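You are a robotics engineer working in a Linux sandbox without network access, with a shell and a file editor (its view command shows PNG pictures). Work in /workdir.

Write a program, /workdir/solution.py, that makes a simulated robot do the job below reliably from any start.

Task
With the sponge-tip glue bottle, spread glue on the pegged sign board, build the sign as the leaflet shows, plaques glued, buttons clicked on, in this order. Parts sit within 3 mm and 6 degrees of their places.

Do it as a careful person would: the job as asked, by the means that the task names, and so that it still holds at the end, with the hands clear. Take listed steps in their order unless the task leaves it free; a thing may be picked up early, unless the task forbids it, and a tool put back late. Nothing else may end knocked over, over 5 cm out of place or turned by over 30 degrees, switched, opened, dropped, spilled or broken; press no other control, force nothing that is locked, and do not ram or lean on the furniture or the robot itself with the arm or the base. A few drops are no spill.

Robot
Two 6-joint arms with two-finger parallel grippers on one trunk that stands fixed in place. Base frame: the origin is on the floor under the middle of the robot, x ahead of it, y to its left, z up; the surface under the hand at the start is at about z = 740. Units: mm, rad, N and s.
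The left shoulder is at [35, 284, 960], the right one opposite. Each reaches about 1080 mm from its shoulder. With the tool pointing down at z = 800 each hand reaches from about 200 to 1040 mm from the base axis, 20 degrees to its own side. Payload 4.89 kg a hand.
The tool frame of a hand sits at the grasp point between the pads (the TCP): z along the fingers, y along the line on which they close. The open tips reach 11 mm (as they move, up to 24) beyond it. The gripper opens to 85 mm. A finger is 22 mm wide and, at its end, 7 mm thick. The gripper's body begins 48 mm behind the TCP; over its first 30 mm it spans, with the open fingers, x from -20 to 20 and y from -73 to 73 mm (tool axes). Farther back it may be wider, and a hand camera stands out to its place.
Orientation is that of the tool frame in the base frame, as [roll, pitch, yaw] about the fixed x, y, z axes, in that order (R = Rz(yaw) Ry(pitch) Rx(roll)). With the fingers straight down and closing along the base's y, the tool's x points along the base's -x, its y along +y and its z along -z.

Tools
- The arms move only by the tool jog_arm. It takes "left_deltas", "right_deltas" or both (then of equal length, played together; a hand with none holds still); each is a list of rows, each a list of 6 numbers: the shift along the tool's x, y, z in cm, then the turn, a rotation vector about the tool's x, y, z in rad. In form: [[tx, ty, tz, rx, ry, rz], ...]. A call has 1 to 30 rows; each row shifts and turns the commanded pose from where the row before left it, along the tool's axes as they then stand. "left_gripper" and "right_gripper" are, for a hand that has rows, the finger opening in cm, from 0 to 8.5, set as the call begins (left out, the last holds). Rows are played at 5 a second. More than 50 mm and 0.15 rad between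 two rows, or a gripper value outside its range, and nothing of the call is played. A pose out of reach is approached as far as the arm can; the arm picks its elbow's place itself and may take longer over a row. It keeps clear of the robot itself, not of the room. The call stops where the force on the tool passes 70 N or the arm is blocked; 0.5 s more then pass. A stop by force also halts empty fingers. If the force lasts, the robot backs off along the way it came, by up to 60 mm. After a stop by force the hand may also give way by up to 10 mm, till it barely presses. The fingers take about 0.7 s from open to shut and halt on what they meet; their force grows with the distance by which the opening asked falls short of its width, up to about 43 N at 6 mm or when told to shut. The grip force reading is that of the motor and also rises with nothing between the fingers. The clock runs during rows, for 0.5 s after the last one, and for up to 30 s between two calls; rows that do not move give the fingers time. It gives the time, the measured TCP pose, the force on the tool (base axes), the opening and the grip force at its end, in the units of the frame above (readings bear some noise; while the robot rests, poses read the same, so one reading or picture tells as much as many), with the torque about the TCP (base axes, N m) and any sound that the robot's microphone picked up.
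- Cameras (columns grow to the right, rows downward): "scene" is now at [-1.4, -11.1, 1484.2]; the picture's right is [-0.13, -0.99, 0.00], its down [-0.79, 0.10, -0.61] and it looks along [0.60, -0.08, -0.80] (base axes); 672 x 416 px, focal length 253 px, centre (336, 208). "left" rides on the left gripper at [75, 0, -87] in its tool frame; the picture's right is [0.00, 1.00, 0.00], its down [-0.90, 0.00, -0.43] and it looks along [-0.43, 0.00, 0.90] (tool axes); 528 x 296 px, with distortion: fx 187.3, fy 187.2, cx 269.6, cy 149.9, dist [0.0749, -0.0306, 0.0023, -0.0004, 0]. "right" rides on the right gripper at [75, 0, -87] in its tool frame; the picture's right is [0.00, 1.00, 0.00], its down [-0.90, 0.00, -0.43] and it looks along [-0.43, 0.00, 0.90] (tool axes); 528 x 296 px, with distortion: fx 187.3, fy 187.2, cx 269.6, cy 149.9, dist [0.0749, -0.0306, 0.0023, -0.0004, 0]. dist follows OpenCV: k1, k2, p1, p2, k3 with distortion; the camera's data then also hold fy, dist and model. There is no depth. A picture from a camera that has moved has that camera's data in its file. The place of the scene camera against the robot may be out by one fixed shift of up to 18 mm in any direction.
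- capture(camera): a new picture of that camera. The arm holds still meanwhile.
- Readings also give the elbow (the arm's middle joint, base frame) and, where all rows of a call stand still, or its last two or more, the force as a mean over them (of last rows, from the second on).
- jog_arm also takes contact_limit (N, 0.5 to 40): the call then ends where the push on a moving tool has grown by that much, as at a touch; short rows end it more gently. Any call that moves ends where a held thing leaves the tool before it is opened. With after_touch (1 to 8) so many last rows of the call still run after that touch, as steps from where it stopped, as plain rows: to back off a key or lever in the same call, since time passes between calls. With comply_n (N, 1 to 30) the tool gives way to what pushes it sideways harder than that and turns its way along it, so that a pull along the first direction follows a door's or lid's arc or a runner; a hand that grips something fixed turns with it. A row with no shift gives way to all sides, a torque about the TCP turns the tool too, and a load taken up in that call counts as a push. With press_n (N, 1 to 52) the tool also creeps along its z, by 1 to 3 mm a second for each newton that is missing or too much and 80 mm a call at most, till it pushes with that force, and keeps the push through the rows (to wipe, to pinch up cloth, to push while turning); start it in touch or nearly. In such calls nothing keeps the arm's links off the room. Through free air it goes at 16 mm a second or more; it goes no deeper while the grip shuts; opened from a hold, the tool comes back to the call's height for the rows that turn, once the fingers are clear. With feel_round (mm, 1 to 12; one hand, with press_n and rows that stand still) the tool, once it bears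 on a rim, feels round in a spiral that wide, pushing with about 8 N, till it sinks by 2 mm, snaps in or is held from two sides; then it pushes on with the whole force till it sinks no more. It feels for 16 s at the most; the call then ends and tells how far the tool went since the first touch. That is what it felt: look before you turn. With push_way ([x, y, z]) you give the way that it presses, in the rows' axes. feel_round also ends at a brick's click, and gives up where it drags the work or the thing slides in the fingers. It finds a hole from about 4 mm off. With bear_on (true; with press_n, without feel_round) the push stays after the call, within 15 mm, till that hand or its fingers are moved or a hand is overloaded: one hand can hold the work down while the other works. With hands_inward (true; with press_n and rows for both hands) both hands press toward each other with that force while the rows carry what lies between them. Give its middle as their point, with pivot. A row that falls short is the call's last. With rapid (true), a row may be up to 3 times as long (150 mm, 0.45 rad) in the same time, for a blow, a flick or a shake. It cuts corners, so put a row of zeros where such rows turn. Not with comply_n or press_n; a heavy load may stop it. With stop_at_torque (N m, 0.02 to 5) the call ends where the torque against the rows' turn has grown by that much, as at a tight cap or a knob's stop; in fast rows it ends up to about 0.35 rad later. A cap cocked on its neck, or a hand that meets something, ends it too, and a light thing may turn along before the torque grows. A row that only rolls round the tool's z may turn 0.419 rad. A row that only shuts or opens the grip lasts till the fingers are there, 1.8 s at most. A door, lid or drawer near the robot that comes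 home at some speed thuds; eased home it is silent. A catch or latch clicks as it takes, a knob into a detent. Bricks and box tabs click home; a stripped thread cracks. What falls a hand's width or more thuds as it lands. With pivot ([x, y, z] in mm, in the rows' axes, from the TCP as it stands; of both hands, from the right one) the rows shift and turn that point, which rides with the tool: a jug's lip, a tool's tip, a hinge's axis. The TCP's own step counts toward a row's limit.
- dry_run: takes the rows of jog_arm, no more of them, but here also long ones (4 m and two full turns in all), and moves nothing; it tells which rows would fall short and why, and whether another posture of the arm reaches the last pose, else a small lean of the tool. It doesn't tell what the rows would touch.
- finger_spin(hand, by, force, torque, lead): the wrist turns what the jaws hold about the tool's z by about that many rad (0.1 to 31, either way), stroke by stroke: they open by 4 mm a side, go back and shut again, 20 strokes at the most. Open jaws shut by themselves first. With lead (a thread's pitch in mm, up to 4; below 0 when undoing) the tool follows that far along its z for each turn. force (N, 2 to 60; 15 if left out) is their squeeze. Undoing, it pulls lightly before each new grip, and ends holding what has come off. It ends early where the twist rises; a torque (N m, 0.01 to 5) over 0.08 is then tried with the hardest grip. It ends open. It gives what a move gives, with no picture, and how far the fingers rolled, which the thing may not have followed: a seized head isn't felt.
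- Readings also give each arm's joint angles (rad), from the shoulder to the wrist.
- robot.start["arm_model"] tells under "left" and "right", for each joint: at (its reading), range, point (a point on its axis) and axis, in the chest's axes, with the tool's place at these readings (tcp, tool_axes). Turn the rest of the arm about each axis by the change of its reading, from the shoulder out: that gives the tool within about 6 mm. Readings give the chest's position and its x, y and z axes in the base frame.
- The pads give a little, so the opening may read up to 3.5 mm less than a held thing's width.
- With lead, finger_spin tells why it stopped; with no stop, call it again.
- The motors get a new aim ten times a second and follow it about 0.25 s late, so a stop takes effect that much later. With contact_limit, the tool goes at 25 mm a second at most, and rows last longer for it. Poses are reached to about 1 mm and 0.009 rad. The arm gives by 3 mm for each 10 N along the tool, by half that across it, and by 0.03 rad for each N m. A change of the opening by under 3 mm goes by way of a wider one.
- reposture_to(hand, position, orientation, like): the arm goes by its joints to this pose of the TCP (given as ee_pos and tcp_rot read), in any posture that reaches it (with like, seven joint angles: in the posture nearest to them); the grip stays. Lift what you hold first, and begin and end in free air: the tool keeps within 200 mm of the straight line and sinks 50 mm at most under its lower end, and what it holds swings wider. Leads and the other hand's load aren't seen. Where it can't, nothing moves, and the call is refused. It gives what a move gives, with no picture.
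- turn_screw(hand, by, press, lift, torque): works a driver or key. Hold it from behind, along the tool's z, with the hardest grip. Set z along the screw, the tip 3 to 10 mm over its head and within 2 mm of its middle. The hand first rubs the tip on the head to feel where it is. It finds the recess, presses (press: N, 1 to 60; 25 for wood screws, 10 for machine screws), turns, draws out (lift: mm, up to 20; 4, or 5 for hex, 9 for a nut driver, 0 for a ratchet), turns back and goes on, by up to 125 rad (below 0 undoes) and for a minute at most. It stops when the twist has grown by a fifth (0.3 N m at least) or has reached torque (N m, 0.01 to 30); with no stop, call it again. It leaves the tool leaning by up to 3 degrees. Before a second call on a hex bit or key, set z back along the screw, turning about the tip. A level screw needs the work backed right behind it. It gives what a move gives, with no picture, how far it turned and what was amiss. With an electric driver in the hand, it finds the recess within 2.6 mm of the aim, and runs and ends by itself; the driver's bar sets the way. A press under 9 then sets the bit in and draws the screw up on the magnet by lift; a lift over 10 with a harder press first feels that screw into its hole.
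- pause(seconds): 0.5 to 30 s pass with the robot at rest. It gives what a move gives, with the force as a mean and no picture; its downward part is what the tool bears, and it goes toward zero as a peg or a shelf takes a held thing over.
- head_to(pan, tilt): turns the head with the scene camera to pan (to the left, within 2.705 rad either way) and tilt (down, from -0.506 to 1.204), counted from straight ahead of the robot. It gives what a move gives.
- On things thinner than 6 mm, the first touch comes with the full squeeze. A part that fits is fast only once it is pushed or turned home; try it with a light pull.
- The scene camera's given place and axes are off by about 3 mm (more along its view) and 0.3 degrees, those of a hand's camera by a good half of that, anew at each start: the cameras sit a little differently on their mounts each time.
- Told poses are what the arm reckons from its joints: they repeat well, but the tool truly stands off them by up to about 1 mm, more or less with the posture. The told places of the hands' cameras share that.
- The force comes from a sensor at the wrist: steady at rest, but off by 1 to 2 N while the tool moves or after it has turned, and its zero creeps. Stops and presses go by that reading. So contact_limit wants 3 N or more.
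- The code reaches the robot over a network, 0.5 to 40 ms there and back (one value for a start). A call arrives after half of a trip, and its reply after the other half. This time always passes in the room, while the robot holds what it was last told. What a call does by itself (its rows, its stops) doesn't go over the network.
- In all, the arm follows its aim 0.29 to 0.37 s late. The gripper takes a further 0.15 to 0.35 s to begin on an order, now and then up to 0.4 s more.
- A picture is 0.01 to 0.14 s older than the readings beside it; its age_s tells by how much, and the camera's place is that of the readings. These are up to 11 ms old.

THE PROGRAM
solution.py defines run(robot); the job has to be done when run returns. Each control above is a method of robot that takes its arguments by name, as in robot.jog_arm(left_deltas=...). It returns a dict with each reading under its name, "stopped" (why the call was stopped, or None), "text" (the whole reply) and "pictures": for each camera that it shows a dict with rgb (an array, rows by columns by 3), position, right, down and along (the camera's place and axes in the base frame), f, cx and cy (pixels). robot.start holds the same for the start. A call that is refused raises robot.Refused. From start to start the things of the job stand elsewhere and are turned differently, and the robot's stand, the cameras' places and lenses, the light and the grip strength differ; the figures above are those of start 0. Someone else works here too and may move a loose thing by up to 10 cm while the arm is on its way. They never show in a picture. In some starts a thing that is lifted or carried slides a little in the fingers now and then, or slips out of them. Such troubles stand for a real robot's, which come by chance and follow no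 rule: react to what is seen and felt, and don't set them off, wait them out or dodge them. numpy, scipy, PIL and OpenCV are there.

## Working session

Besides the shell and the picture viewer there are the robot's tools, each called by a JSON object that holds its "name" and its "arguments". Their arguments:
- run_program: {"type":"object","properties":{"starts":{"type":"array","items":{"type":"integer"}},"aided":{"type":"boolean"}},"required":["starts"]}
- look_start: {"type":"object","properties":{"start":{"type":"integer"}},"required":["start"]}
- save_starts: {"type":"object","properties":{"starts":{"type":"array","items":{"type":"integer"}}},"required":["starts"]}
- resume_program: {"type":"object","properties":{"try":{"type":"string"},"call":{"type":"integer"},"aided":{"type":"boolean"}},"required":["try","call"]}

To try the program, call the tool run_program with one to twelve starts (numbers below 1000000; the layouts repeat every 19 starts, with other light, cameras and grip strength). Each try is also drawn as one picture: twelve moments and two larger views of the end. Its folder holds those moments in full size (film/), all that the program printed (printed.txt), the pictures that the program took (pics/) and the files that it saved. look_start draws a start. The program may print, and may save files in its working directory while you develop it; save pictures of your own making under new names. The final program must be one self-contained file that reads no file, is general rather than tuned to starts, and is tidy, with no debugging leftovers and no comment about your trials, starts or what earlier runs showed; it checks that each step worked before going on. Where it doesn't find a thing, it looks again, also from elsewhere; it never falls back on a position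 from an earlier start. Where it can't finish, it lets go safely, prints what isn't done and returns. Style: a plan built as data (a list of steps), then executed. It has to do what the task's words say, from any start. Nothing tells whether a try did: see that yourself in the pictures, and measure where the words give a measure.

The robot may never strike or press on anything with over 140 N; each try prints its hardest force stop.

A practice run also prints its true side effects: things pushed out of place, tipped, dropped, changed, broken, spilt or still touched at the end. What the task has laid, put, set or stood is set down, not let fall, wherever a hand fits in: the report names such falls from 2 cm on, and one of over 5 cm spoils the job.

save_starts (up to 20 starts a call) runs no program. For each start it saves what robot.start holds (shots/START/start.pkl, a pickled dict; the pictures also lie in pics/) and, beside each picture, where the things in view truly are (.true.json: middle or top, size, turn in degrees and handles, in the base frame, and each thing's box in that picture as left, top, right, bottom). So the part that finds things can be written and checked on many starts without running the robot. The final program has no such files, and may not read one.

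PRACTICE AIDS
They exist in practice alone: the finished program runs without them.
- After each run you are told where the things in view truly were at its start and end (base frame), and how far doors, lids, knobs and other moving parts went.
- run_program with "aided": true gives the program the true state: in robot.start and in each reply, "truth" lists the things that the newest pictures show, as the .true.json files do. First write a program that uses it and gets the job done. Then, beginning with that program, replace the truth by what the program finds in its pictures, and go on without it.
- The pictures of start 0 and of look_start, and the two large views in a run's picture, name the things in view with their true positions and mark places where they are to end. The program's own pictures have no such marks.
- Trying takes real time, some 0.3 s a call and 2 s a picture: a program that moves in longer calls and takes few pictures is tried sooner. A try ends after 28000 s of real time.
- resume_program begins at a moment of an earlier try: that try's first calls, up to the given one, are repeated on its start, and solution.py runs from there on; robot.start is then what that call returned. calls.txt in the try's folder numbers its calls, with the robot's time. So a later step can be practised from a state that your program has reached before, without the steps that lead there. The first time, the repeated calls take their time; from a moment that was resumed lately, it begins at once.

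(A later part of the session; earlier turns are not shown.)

View /workdir/runs/002_start14/pics/000_scene.png

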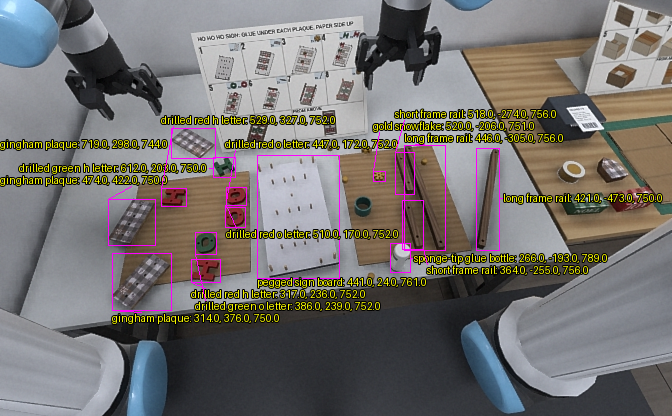

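```bash
cd /workdir && mkdir -p dev && cat > dev/base.py <<'EOF'
import numpy as np, cv2, pickle, time
from scipy.spatial.transform import Rotation as Rot

def down(yaw=0.0, pitch=0.0):
    """tool down; yaw about base z from the start orientation; pitch>0 tips fingers forward"""
    return Rot.from_euler('z',yaw).as_matrix() @ Rot.from_euler('y',-pitch).as_matrix() @ np.diag([-1.,1,-1])

class Arm:
    def __init__(s, robot, hand):
        s.r=robot; s.h=hand; s.take(robot.start)
    def take(s, rep):
        s.rep=rep
        if s.h+'_ee_pos' in rep:
            s.p=np.array(rep[s.h+'_ee_pos'],float); s.R=Rot.from_euler('xyz',rep[s.h+'_tcp_rot']).as_matrix()
            s.w=rep[s.h+'_width']; s.f=np.array(rep[s.h+'_ft_force']); s.tq=np.array(rep[s.h+'_ft_torque'])
        return rep
    def rows(s,p,R,step=40,rstep=0.14):
        rv=Rot.from_matrix(s.R.T@R).as_rotvec(); d=np.array(p)-s.p
        n=max(1,int(np.ceil(max(np.linalg.norm(d)/step,np.linalg.norm(rv)/rstep))))
        out=[];Rc=s.R
        for i in range(n):
            out.append([float(x) for x in np.r_[Rc.T@d/n/10,rv/n]]); Rc=Rc@Rot.from_rotvec(rv/n).as_matrix()
        return out
    def jog(s,rows,grip=None,**k):
        k[s.h+'_deltas']=rows
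        if grip is not None: k[s.h+'_gripper']=grip/10
        return s.take(s.r.jog_arm(**k))
    def go(s,p,R=None,grip=None,step=40,**k):
        R=s.R if R is None else R
        rows=s.rows(p,R,step)
        for i in range(0,len(rows),30):
            rep=s.jog(rows[i:i+30],grip,**k)
            if rep['stopped']: break
        print(s.h,'go',np.round(p,1),'at',s.p,'rerr',np.round(Rot.from_matrix(R@s.R.T).as_rotvec(),3),'F',s.f,'w',s.w,rep['stopped'],'t',rep['t'])
        return rep
    def cam(s,c,R,**k):
        return s.go(np.array(c)-R@np.array([75,0,-87.]),R,**k)
    def shot(s,name=None):
        rep=s.r.capture(camera=name or s.h); return rep['pictures'][name or s.h]
EOF
cat > dev/u.py <<'EOF'
import numpy as np, cv2, json, pickle
def load(f):
    d=json.load(open(f[:-4]+'.json')); d={k:(np.array(v,float) if isinstance(v,list) else v) for k,v in d.items()}
    d['rgb']=cv2.imread(f)[:,:,::-1].copy(); return d
def K(c): return np.array([[c['f'],0,c['cx']],[0,c.get('fy',c['f']),c['cy']],[0,0,1.]])
def ray(c,uv):
    n=cv2.undistortPoints(np.array(uv,float).reshape(-1,1,2),K(c),np.array(c.get('dist',np.zeros(5)),float)).reshape(-1,2)
    return n[:,:1]*c['right']+n[:,1:]*c['down']+c['along']
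def hit(c,uv,z):
    r=ray(c,uv); return c['position']+r*((z-c['position'][2])/r[:,2:])
def proj(c,P):
    M=np.array([c['right'],c['down'],c['along']]); Q=(np.array(P,float).reshape(-1,3)-c['position'])@M.T
    return cv2.projectPoints(Q,np.zeros(3),np.zeros(3),K(c),np.array(c.get('dist',np.zeros(5)),float))[0].reshape(-1,2)
EOF
python3 -c "
import sys;sys.path.insert(0,'dev')
from u import *
c=load('shots/14/pics/000_scene.png')
print(hit(c,[[223,152],[368,133]],740))
for z in (900,950,1000,1050): print(hit(c,[[190,32],[363,14]],z))
"
```

```text
[[ 666.6599603   221.96832716  740.        ]
 [ 682.60103072 -201.92410977  740.        ]]
[[1002.20194881  285.06998474  900.        ]
 [1027.2923789  -238.03400243  900.        ]]
[[ 914.40875999  259.39104875  950.        ]
 [ 937.32082317 -218.29672144  950.        ]]
[[ 826.61557118  233.71211276 1000.        ]
 [ 847.34926744 -198.55944045 1000.        ]]
[[ 738.82238236  208.03317677 1050.        ]
 [ 757.37771171 -178.82215947 1050.        ]]
```

```bash
cd /workdir && cat dev/base.py > solution.py && cat >> solution.py <<'EOF'
def run(robot):
    L=Arm(robot,'left'); R=Arm(robot,'right')
    L.go([500,400,1000],down())
    n=np.array([-.86,0,.51]); up=np.array([.51,0,.86]); c=np.array([755,12,870.])
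    Rl=down(0,np.radians(34))
    R.cam(c+n*260,Rl); R.shot(); R.shot('scene')
    for v,ys in((70,(-140,-45,45,140)),(-15,(140,45,-45,-140)),(-75,(-100,100))):
        for y in ys:
            R.cam(c+n*150+up*v+[0,y,0],Rl); R.shot()
    R.cam(c+n*260,Rl)
    Rv=down(0,-np.radians(25.4))
    R.cam([441,24,1000],Rv); R.shot()
    for x in (560,441,320):
        R.cam([x,24,925],Rv); R.shot()
    for p in ([480,170,900],[474,422,900],[529,327,900]):
        pass
    R.go([400,-100,950],down())
    R.go([520,-206,800],down()); R.shot()
    R.go([440,-160,820],down()); R.shot()
    R.go([440,-160,900],down())
    R.go([266,-193,880],down()); R.shot()
    R.go([266,-100,880],down(-np.pi/2)); R.shot()
    R.go([266,-100,790],down(-np.pi/2,0.4)); rep=R.rep; print(rep['text']); R.shot()
    R.go([266,-100,950],down(-np.pi/2))
    R.go([450,-300,1000],down())
    for p in ([480,170,900],[474,422,900],[529,327,900]):
        L.cam(p,Rv); L.shot()
    print(L.rep.keys(), L.rep['pictures'].keys())
EOF
```

```text
(no output)
```

{"name": "run_program", "arguments": {"starts": [14], "aided": true}}

```text
start 14: the program ran to its end; ended at 50 s after 53 calls; force stops 0; side effects: none; picture: runs/003_start14/film.png
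truly, at the start (base frame, mm): sponge-tip glue bottle middle [266.0, -193.0, 789.0], turned 80.0 degrees; pegged sign board middle [441.0, 24.0, 761.0], turned -86.0 degrees; gingham plaque middle [719.0, 298.0, 744.0], turned -132.0 degrees; drilled red h letter middle [317.0, 236.0, 752.0], turned -15.0 degrees; drilled red o letter middle [510.0, 170.0, 752.0], turned 5.0 degrees; gingham plaque middle [474.0, 422.0, 750.0], turned 159.0 degrees; drilled green h letter middle [612.0, 203.0, 750.0], turned 115.0 degrees; drilled green o letter middle [386.0, 239.0, 752.0], turned -85.0 degrees; gingham plaque middle [314.0, 376.0, 750.0], turned 142.0 degrees; drilled red h letter middle [529.0, 327.0, 752.0], turned 169.0 degrees; drilled red o letter middle [447.0, 172.0, 752.0], turned -84.0 degrees; long frame rail middle [446.0, -305.0, 756.0], turned -90.0 degrees; short frame rail middle [364.0, -255.0, 756.0], turned 0.0 degrees; gold snowflake middle [520.0, -206.0, 751.0], turned 147.0 degrees; long frame rail middle [421.0, -473.0, 750.0], turned -118.0 degrees; short frame rail middle [518.0, -274.0, 756.0], turned 180.0 degrees
truly, at the end (base frame, mm): sponge-tip glue bottle middle [266.0, -193.0, 789.0], turned 80.0 degrees; pegged sign board middle [441.0, 24.0, 761.0], turned -86.0 degrees; gingham plaque middle [719.0, 298.0, 744.0], turned -132.0 degrees; drilled red h letter middle [317.0, 236.0, 752.0], turned -15.0 degrees; drilled red o letter middle [510.0, 170.0, 752.0], turned 5.0 degrees; gingham plaque middle [474.0, 422.0, 750.0], turned 159.0 degrees; drilled green h letter middle [612.0, 203.0, 750.0], turned 115.0 degrees; drilled green o letter middle [386.0, 239.0, 752.0], turned -85.0 degrees; gingham plaque middle [314.0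, 376.0, 750.0], turned 142.0 degrees; drilled red h letter middle [529.0, 327.0, 752.0], turned 169.0 degrees; drilled red o letter middle [447.0, 172.0, 752.0], turned -84.0 degrees; long frame rail middle [446.0, -305.0, 756.0], turned -90.0 degrees; short frame rail middle [364.0, -255.0, 756.0], turned 0.0 degrees; gold snowflake middle [520.0, -206.0, 751.0], turned 147.0 degrees; long frame rail middle [421.0, -473.0, 750.0], turned -118.0 degrees; short frame rail middle [518.0, -274.0, 756.0], turned 180.0 degrees
20 -206  800] at [ 519.9 -206.2  800.3] rerr [-0.    -0.003 -0.   ] F [-0.2 -0.4  0.6] w 85.0 None t 30.6
right go [ 440 -160  820] at [ 439.5 -160.1  819.7] rerr [ 0.004  0.005 -0.   ] F [-0.1  0.2 -0.3] w 85.0 None t 32.0
right go [ 440 -160  900] at [ 440.6 -160.4  900.2] rerr [-0.001 -0.002 -0.001] F [-0.2  0.8 -0.6] w 85.0 None t 33.4
right go [ 266 -193  880] at [ 265.8 -192.4  879.9] rerr [-0.001 -0.    -0.001] F [0.  0.3 0.5] w 85.0 None t 35.1
right go [ 266 -100  880] at [266.5 -99.9 879.7] rerr [ 0.005 -0.004  0.002] F [-4.9  2.  -0.7] w 85.0 None t 38.2
right go [ 266 -100  790] at [266.4 -99.8 789.7] rerr [-0.004  0.    -0.002] F [-3.7  1.8  0.7] w 85.0 None t 39.6
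t: 39.6
left_ee_pos: [499.9, 400.2, 1000.1]
left_tcp_rot: [-3.141, 0.0, -3.141]
left_ft_force: [0.1, 0.0, -0.7]
left_ft_torque: [-0.02, 0.02, 0.0]
left_width: 85.0
left_grasp_force: 0.0
left_joint angles: [-0.264, -0.11, 0.0, 2.046, 1.937, 1.571, -0.264]
left_elbow: [16.9, 401.1, 1382.1]
right_ee_pos: [266.4, -99.8, 789.7]
right_tcp_rot: [-3.142, 0.396, 1.573]
right_ft_force: [-3.7, 1.8, 0.7]
right_ft_torque: [-0.34, -0.58, 0.17]
right_width: 85.0
right_grasp_force: 0.1
right_joint angles: [0.815, 0.3, 0.0, 2.243, 2.248, 1.84, 2.423]
right_elbow: [140.9, -324.1, 1366.1]
right joints allow a turn about the tool's z of: [0.524, -5.411]
chest position: [-0.1, 0.1, 960.0]
chest axes: [[1.0, 0.0, 0.0], [0.0, 1.0, -0.0001], [0.0, 0.0001, 1.0]]
head pan, tilt: [-0.136, 1.021]
right go [ 266 -100  950] at [265.3 -99.6 950.2] rerr [-0.     0.004 -0.   ] F [-4.5  1.7 -1.2] w 85.0 None t 41.4
right go [ 450 -300 1000] at [ 449.8 -300.7 1000. ] rerr [-0.002 -0.003  0.006] F [-0.3  0.3 -1.1] w 85.0 None t 44.5
left go [510.4 170.  789.2] at [509.7 170.6 788.4] rerr [-0.001 -0.002  0.004] F [-0.1 -0.1 -1.1] w 85.0 None t 46.8
left go [504.4 422.  789.2] at [503.2 422.  789.2] rerr [-0.001 -0.006 -0.008] F [-0.6 -0.6 -1. ] w 85.0 None t 49.0
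left go [559.4 327.  789.2] at [558.7 326.4 789.9] rerr [-0.003  0.002 -0.   ] F [-1.   0.  -1.2] w 85.0 None t 50.3
dict_keys(['stopped', 'text', 't', 'left_ee_pos', 'left_tcp_rot', 'left_ft_force', 'left_ft_torque', 'left_width', 'left_grasp_force', 'left_joint angles', 'left_elbow', 'right_ee_pos', 'right_tcp_rot', 'right_ft_force', 'right_ft_torque', 'right_width', 'right_grasp_force', 'right_joint angles', 'right_elbow', "left joints allow a turn about the tool's z of", 'chest position', 'chest axes', 'head pan, tilt', 'truth', 'pictures']) dict_keys([])
```

```bash
cd /workdir; ls runs/003_start14 runs/003_start14/pics | tr '\n' ' '; head -12 runs/003_start14/calls.txt | cut -c1-200; cat > dev/mont.py <<'EOF'
import sys,cv2,numpy as np
def mont(files,out,cols=2,scale=1.5,rot=True,crop=None):
    ims=[cv2.imread(f) if isinstance(f,str) else f for f in files]
    if crop: ims=[i[crop[1]:crop[3],crop[0]:crop[2]] for i in ims]
    if rot: ims=[i[::-1,::-1] for i in ims]
    ims=[cv2.resize(i,None,fx=scale,fy=scale,interpolation=cv2.INTER_CUBIC) for i in ims]
    h=max(i.shape[0] for i in ims); w=max(i.shape[1] for i in ims)
    ims=[cv2.copyMakeBorder(i,0,h-i.shape[0]+2,0,w-i.shape[1]+2,cv2.BORDER_CONSTANT) for i in ims]
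    while len(ims)%cols: ims.append(np.zeros_like(ims[0]))
    cv2.imwrite(out,np.vstack([np.hstack(ims[i:i+cols]) for i in range(0,len(ims),cols)]))
EOF
python3 -c "
import sys,glob;sys.path.insert(0,'dev')
from mont import *
f=sorted(glob.glob('runs/003_start14/pics/*right.png'));print(f)
mont(f[2:6],'v/a.png',2,1.9)
mont(f[6:12],'v/b.png',2,1.9)
"
```

```text
runs/003_start14: calls.txt film film.png pics printed.txt solution.py  runs/003_start14/pics: 000_left.json 000_left.png 000_right.json 000_right.png 000_scene.json 000_scene.png 003_right.json 003_right.png 004_scene.json 004_scene.png 006_right.json 006_right.png 008_right.json 008_right.png 010_right.json 010_right.png 013_right.json 013_right.png 015_right.json 015_right.png 017_right.json 017_right.png 019_right.json 019_right.png 022_right.json 022_right.png 024_right.json 024_right.png 026_right.json 026_right.png 030_right.json 030_right.png 032_right.json 032_right.png 035_right.json 035_right.png 037_right.json 037_right.png 041_right.json 041_right.png 043_right.json 043_right.png 046_right.json 046_right.png 049_right.json 049_right.png 051_right.json 051_right.png 056_left.json 056_left.png 058_left.json 058_left.png 061_left.json 061_left.png 1 1.3 s jog_arm
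2 3.5 s jog_arm
3 3.5 s capture
4 3.5 s capture
5 5.3 s jog_arm
6 5.3 s capture
7 6.7 s jog_arm
8 6.8 s capture
9 8.1 s jog_arm
10 8.1 s capture
11 9.7 s jog_arm
12 9.7 s capture
['runs/003_start14/pics/000_right.png', 'runs/003_start14/pics/003_right.png', 'runs/003_start14/pics/006_right.png', 'runs/003_start14/pics/008_right.png', 'runs/003_start14/pics/010_right.png', 'runs/003_start14/pics/013_right.png', 'runs/003_start14/pics/015_right.png', 'runs/003_start14/pics/017_right.png', 'runs/003_start14/pics/019_right.png', 'runs/003_start14/pics/022_right.png', 'runs/003_start14/pics/024_right.png', 'runs/003_start14/pics/026_right.png', 'runs/003_start14/pics/030_right.png', 'runs/003_start14/pics/032_right.png', 'runs/003_start14/pics/035_right.png', 'runs/003_start14/pics/037_right.png', 'runs/003_start14/pics/041_right.png', 'runs/003_start14/pics/043_right.png', 'runs/003_start14/pics/046_right.png', 'runs/003_start14/pics/049_right.png', 'runs/003_start14/pics/051_right.png']
```

View /workdir/v/a.png

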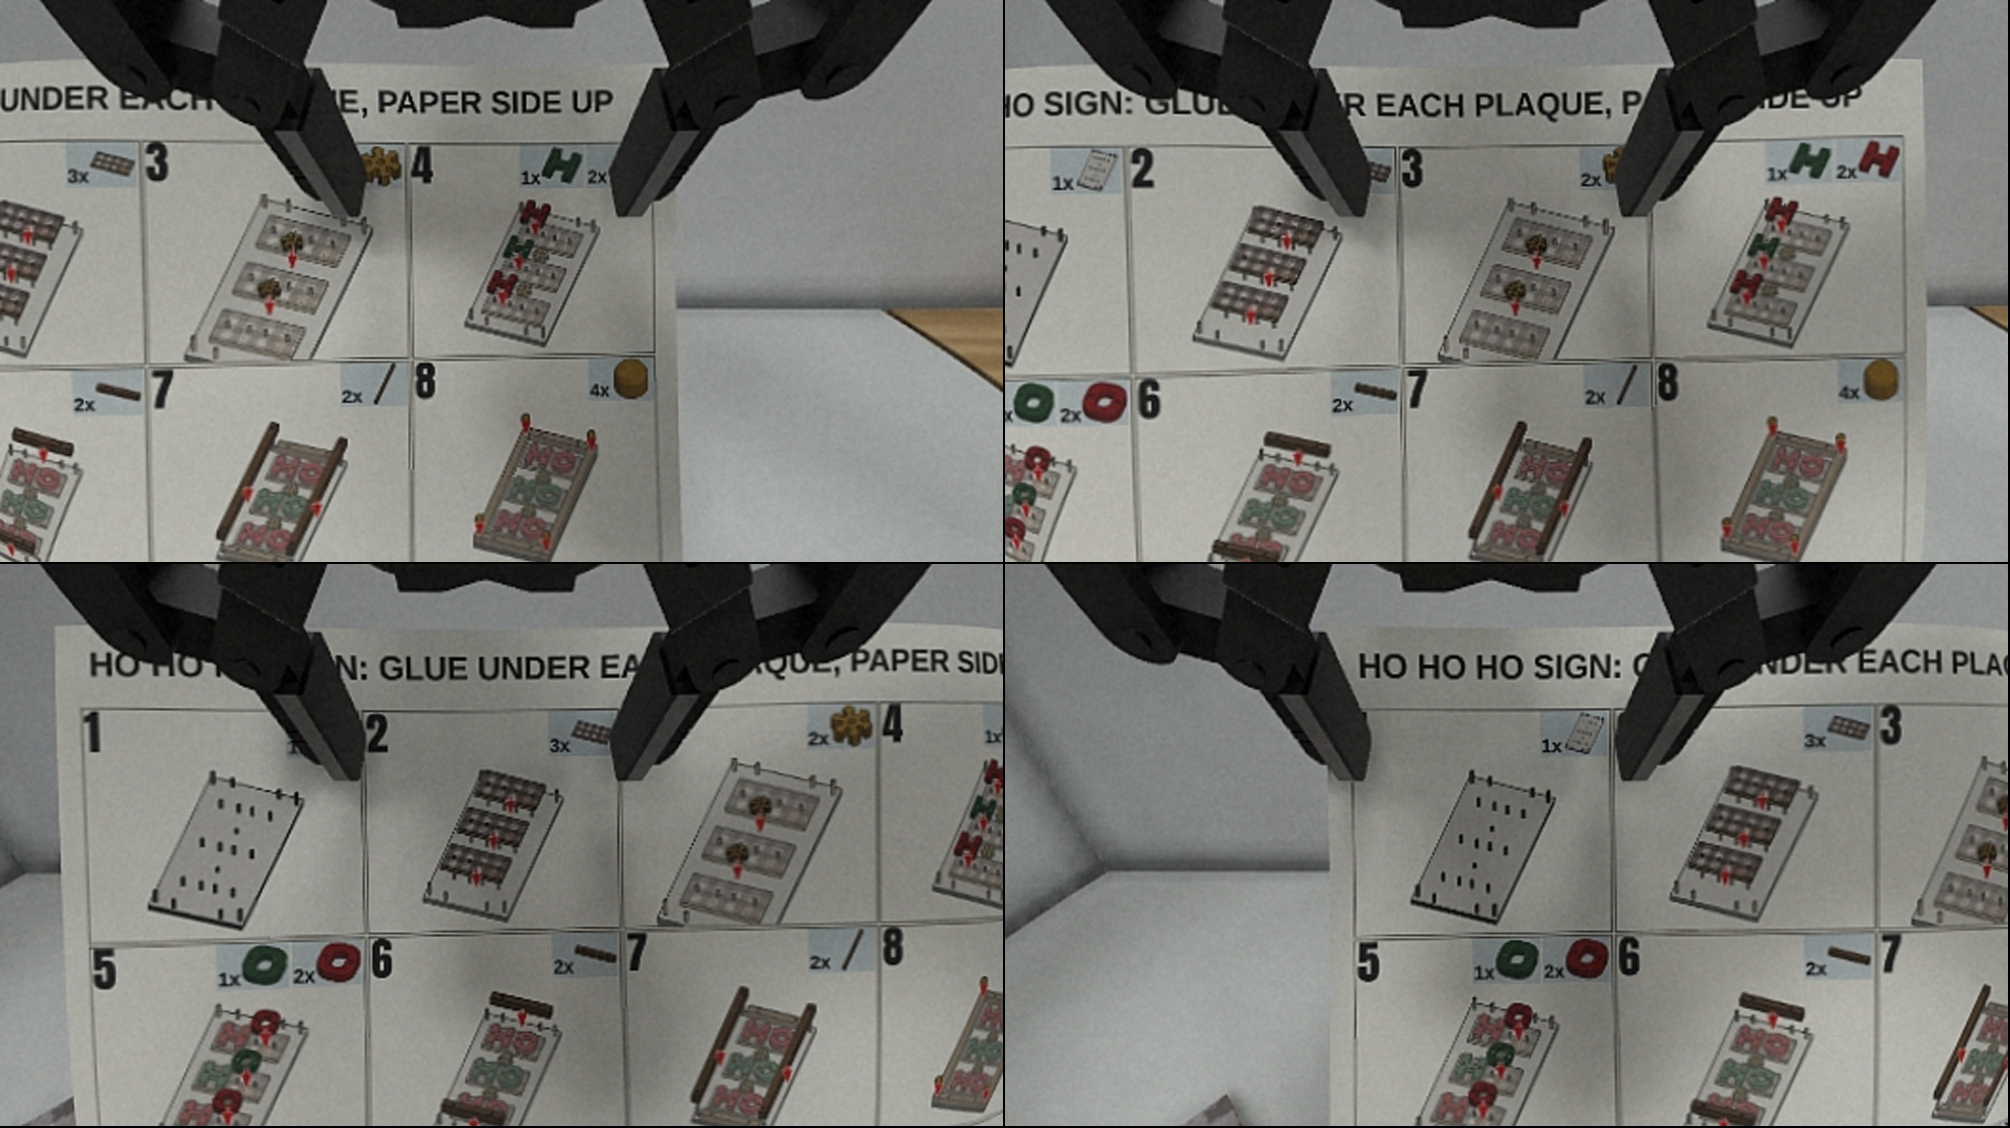

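View /workdir/v/b.png

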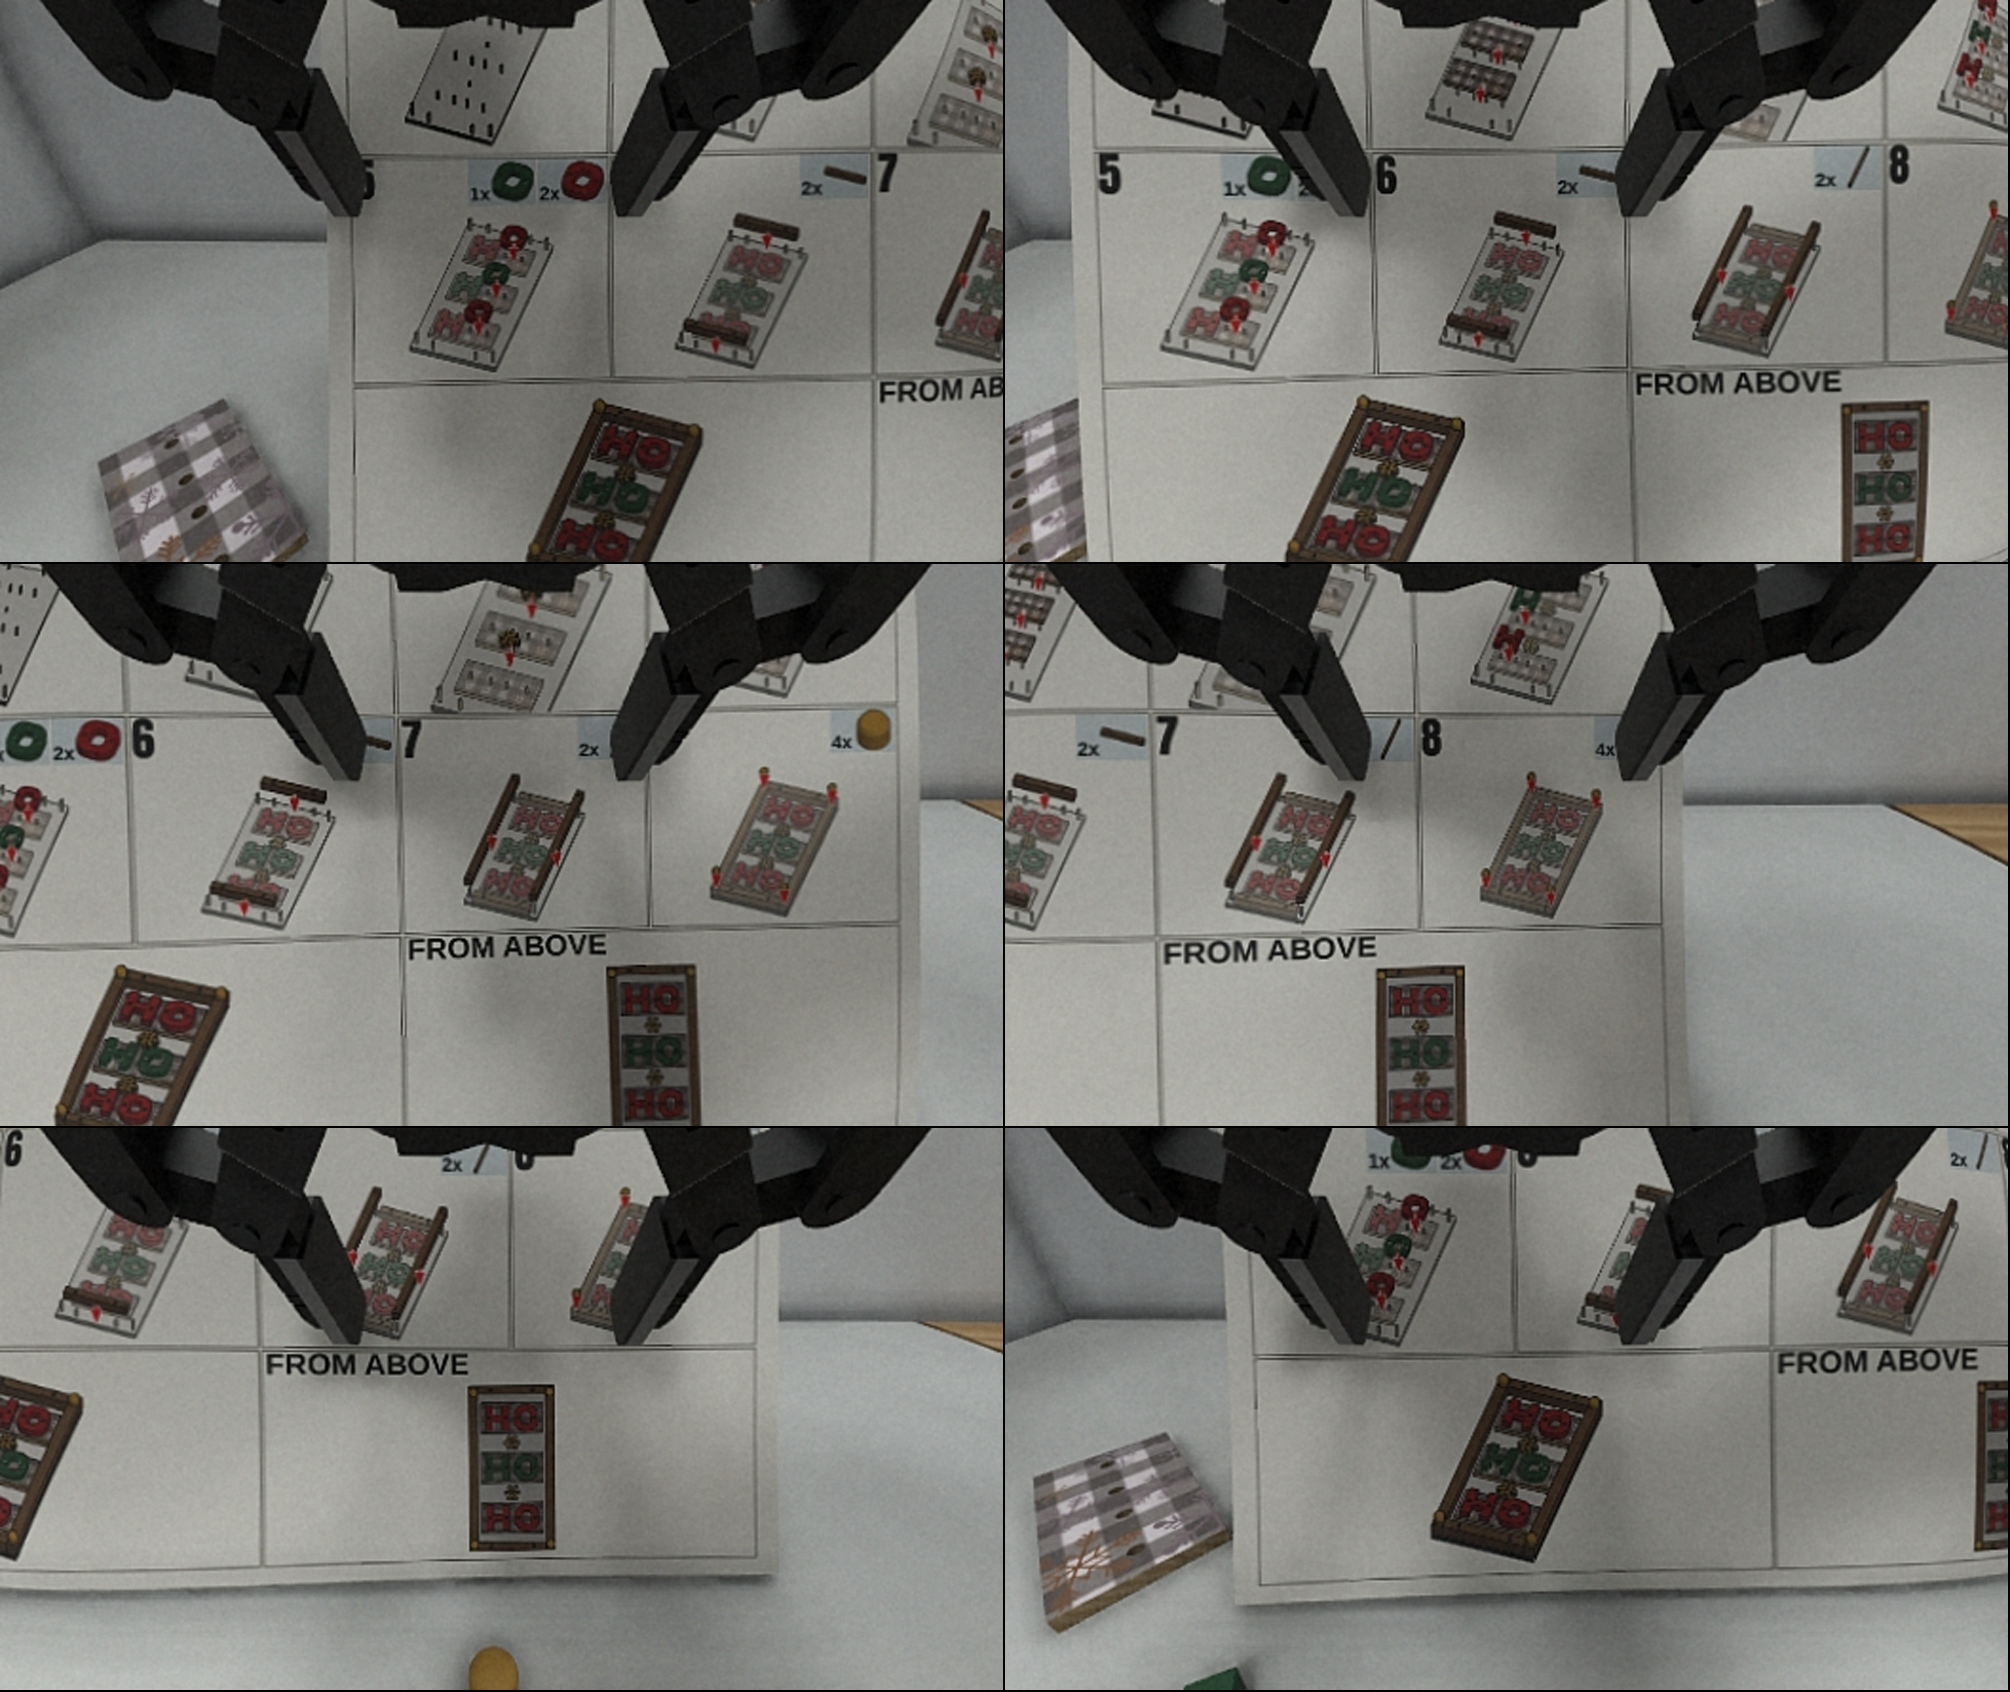

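```bash
cd /workdir && python3 -c "
import sys,glob;sys.path.insert(0,'dev')
from mont import *
f=sorted(glob.glob('runs/003_start14/pics/*right.png'));g=sorted(glob.glob('runs/003_start14/pics/*left.png'))
mont(f[12:18],'v/a.png',2,1.8)
mont(f[18:]+g[1:],'v/b.png',2,1.8)
"
```

```text
(no output)
```

View /workdir/v/a.png

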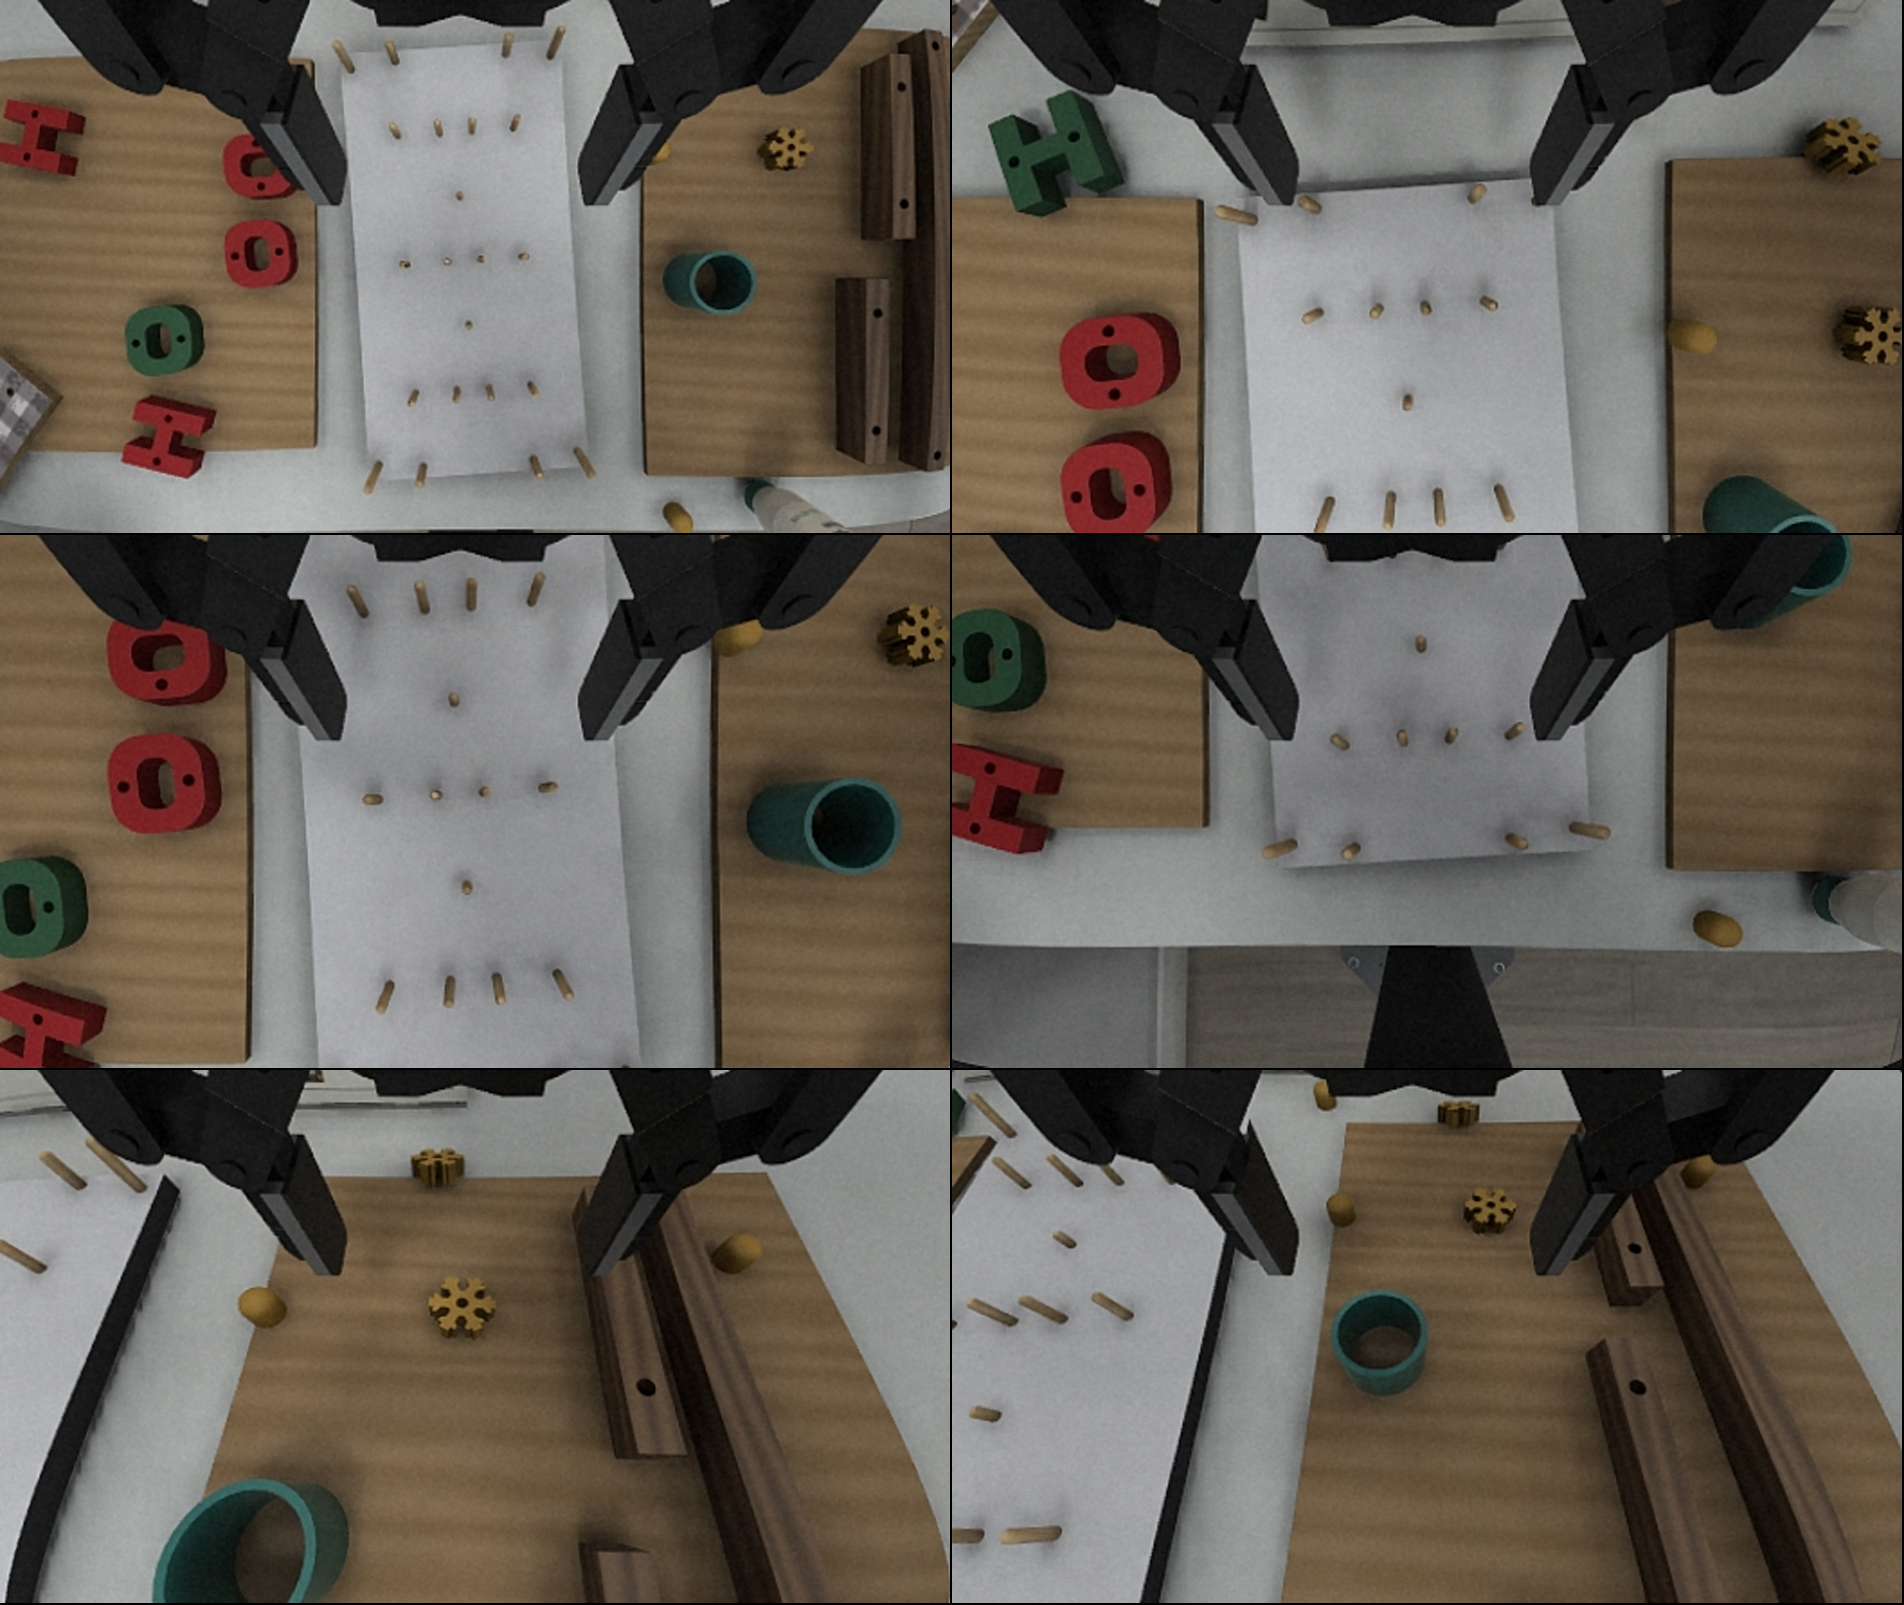

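View /workdir/v/b.png

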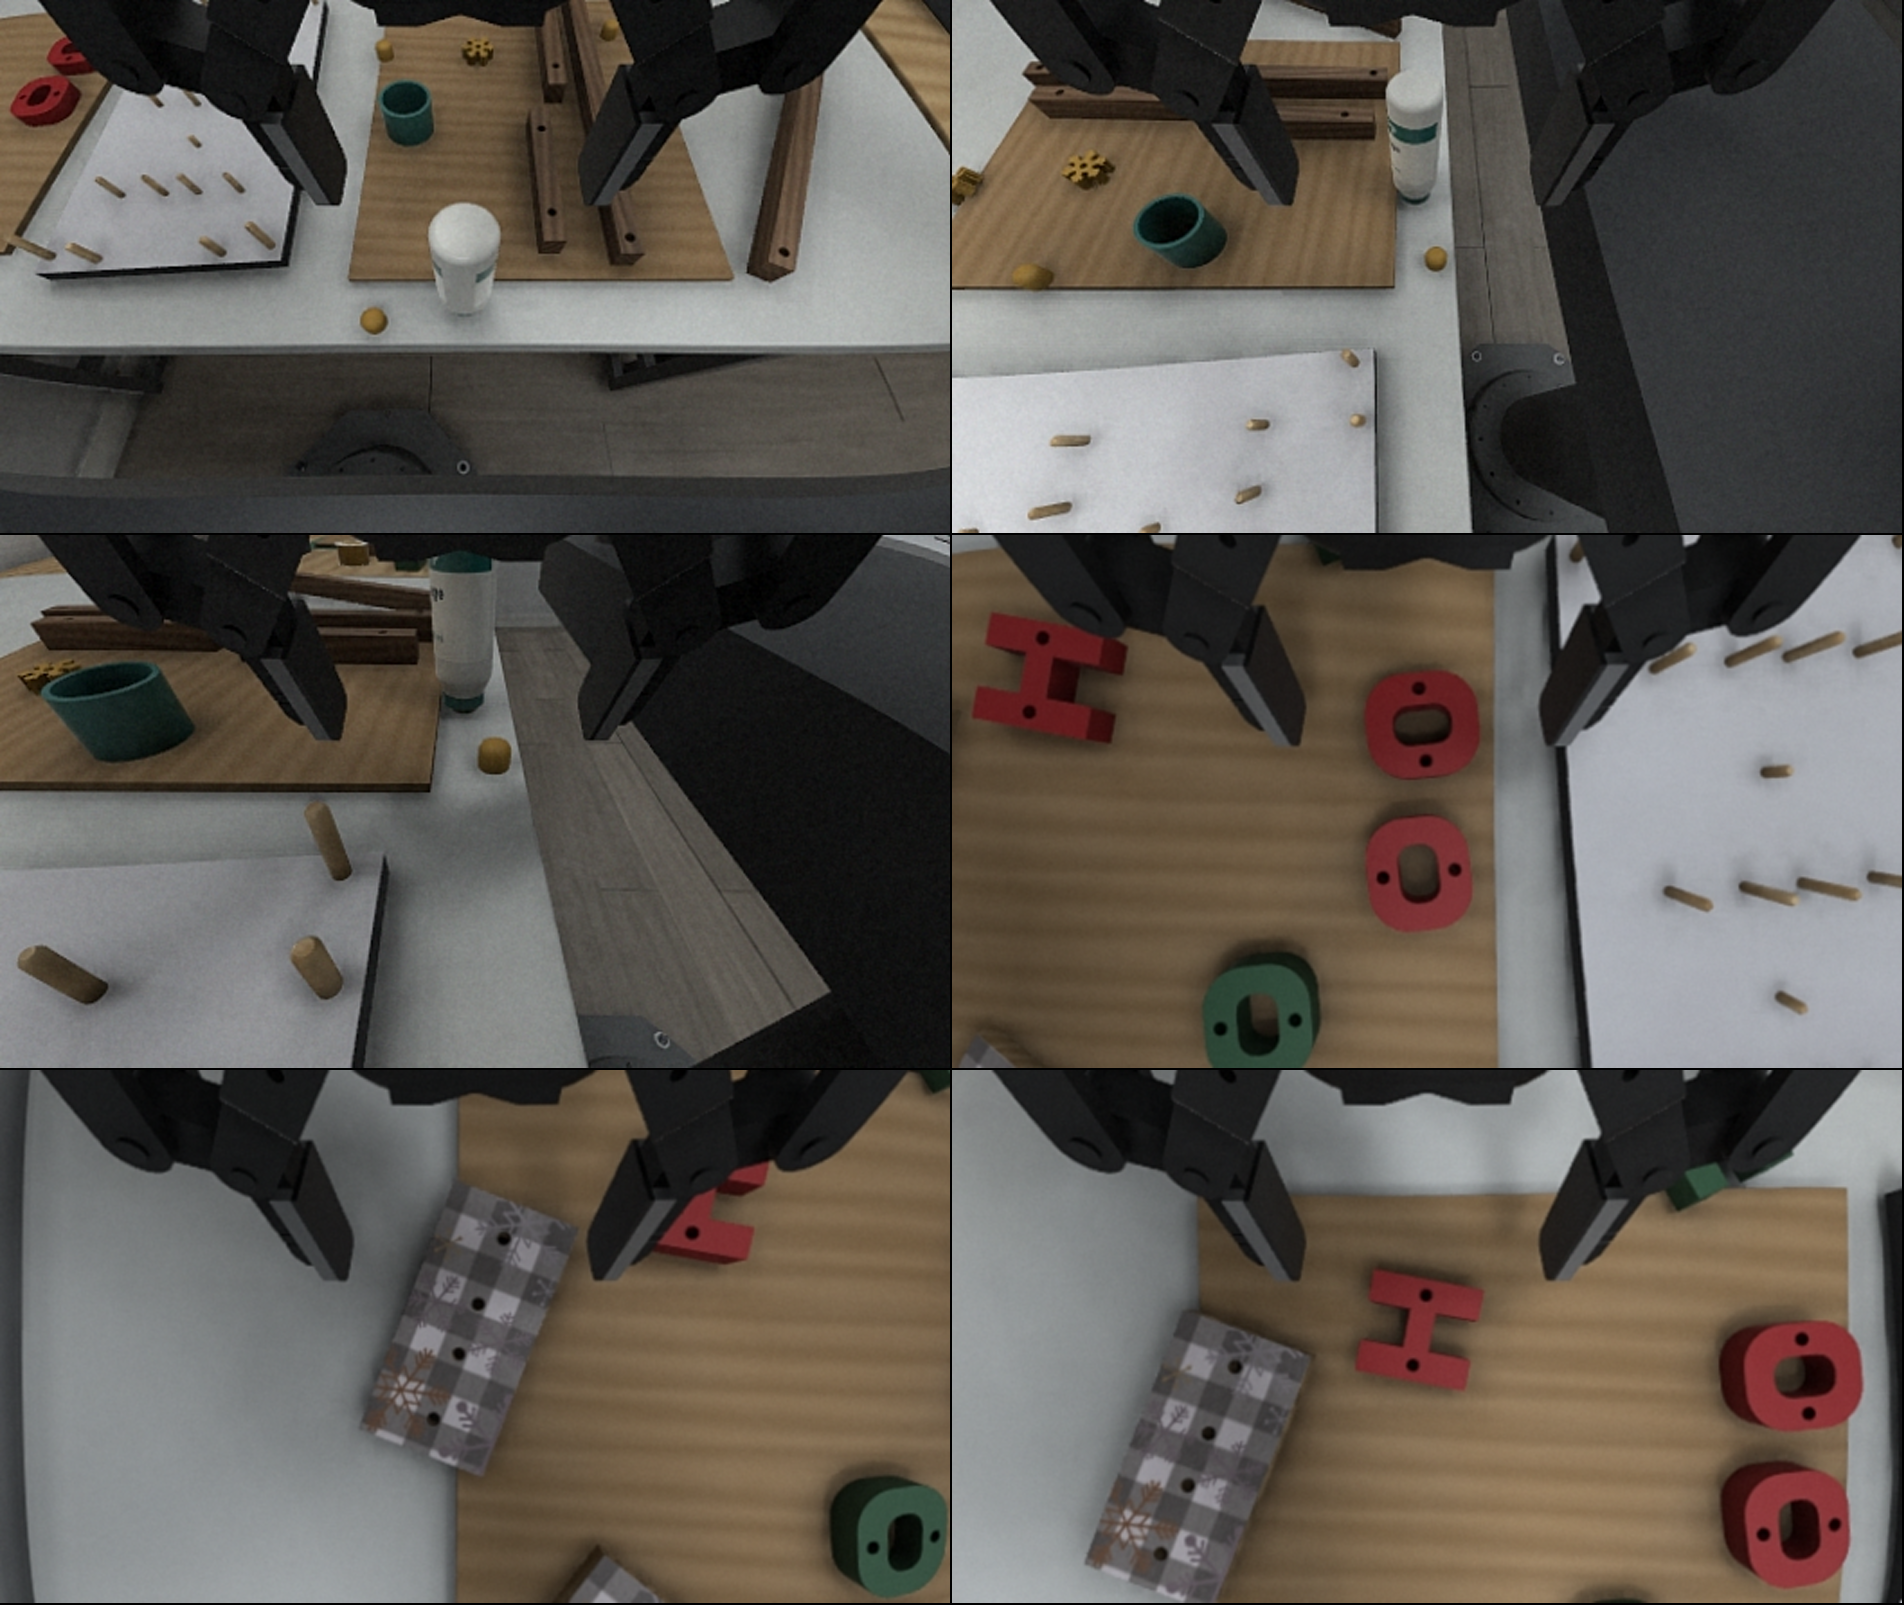

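```bash
cd /workdir && cat dev/base.py > solution.py && cat >> solution.py <<'EOF'
def brief(rep):
    print('   >>',[l for l in rep['text'].split('\n') if not l.startswith(('left_','right_','chest','head','t:'))], [k for k in rep if not k.startswith(('left_','right_','chest','head','t','stopped','pictures'))])
def run(robot):
    L=Arm(robot,'left'); R=Arm(robot,'right')
    a=np.radians(4); B=lambda u,v,z: np.array([441+v*np.cos(a)+u*np.sin(a),24+v*np.sin(a)-u*np.cos(a),z])
    R.go([266,-193,880],down())
    for i in range(4): R.go([266,-193,880],down())
    R.jog([[0]*6]); print(R.p); R.jog([[0]*6]*3); print(R.p)
    for i in range(3): R.jog([[0.03,0,0,0,0,0]]); print(R.p)
    R.go([266,-193,812],down()); R.jog([[0]*6],grip=28); print(R.w,R.rep['right_grasp_force'],R.f); brief(R.rep)
    R.go([266,-193,900]); R.shot()
    R.go([400,-50,930])
    L.go([400,60,900],down(-np.pi/2)); L.cam([400,120,850],down(-np.pi/2,np.radians(64))); L.shot()
    L.cam([400,250,930],down(-np.pi/2,np.radians(64))); L.shot()
    R.go([400,-50,930],down(np.pi/2)); L.shot()
    R.go(B(-45,21,870),down(a))
    L.cam([441,230,930],down(-np.pi/2,np.radians(10)))
    R.go(B(-45,21,835)); R.go(B(-45,21,815),contact_limit=3,step=2); brief(R.rep); L.shot()
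    z=R.p[2]
    R.go(B(45,21,z),step=5,press_n=4); brief(R.rep)
    R.go(B(45,21,870)); R.go(B(45,-21,870),down(a)); L.shot()
    R.go(B(45,-21,z+2)); R.jog([[0]*6]*3,press_n=10);  R.go(B(-45,-21,R.p[2]),step=10,press_n=10); brief(R.rep)
    R.go(B(-45,-21,870)); R.go(B(-45,-67,870),down(a)); L.shot()
    R.jog([[0]*6],grip=0); print(R.w,R.rep['right_grasp_force'],R.f); brief(R.rep)
    R.go(B(-45,-67,z+2)); R.jog([[0]*6]*3,press_n=4);  R.go(B(45,-67,R.p[2]),step=5,press_n=4); brief(R.rep)
    R.go(B(45,-67,880)); L.shot(); R.go([420,-150,900],down()); R.shot()
    L.cam([441,24,950],down(0,-np.radians(25))); L.shot()
    for i in range(6):
        robot.pause(seconds=30); robot.pause(seconds=30); L.shot()
    R.go([266,-193,900],down()); R.go([266,-193,820]); R.go([266,-193,800],contact_limit=3,step=2); R.jog([[0]*6],grip=60); R.go([266,-193,900])
EOF
```

```text
(no output)
```

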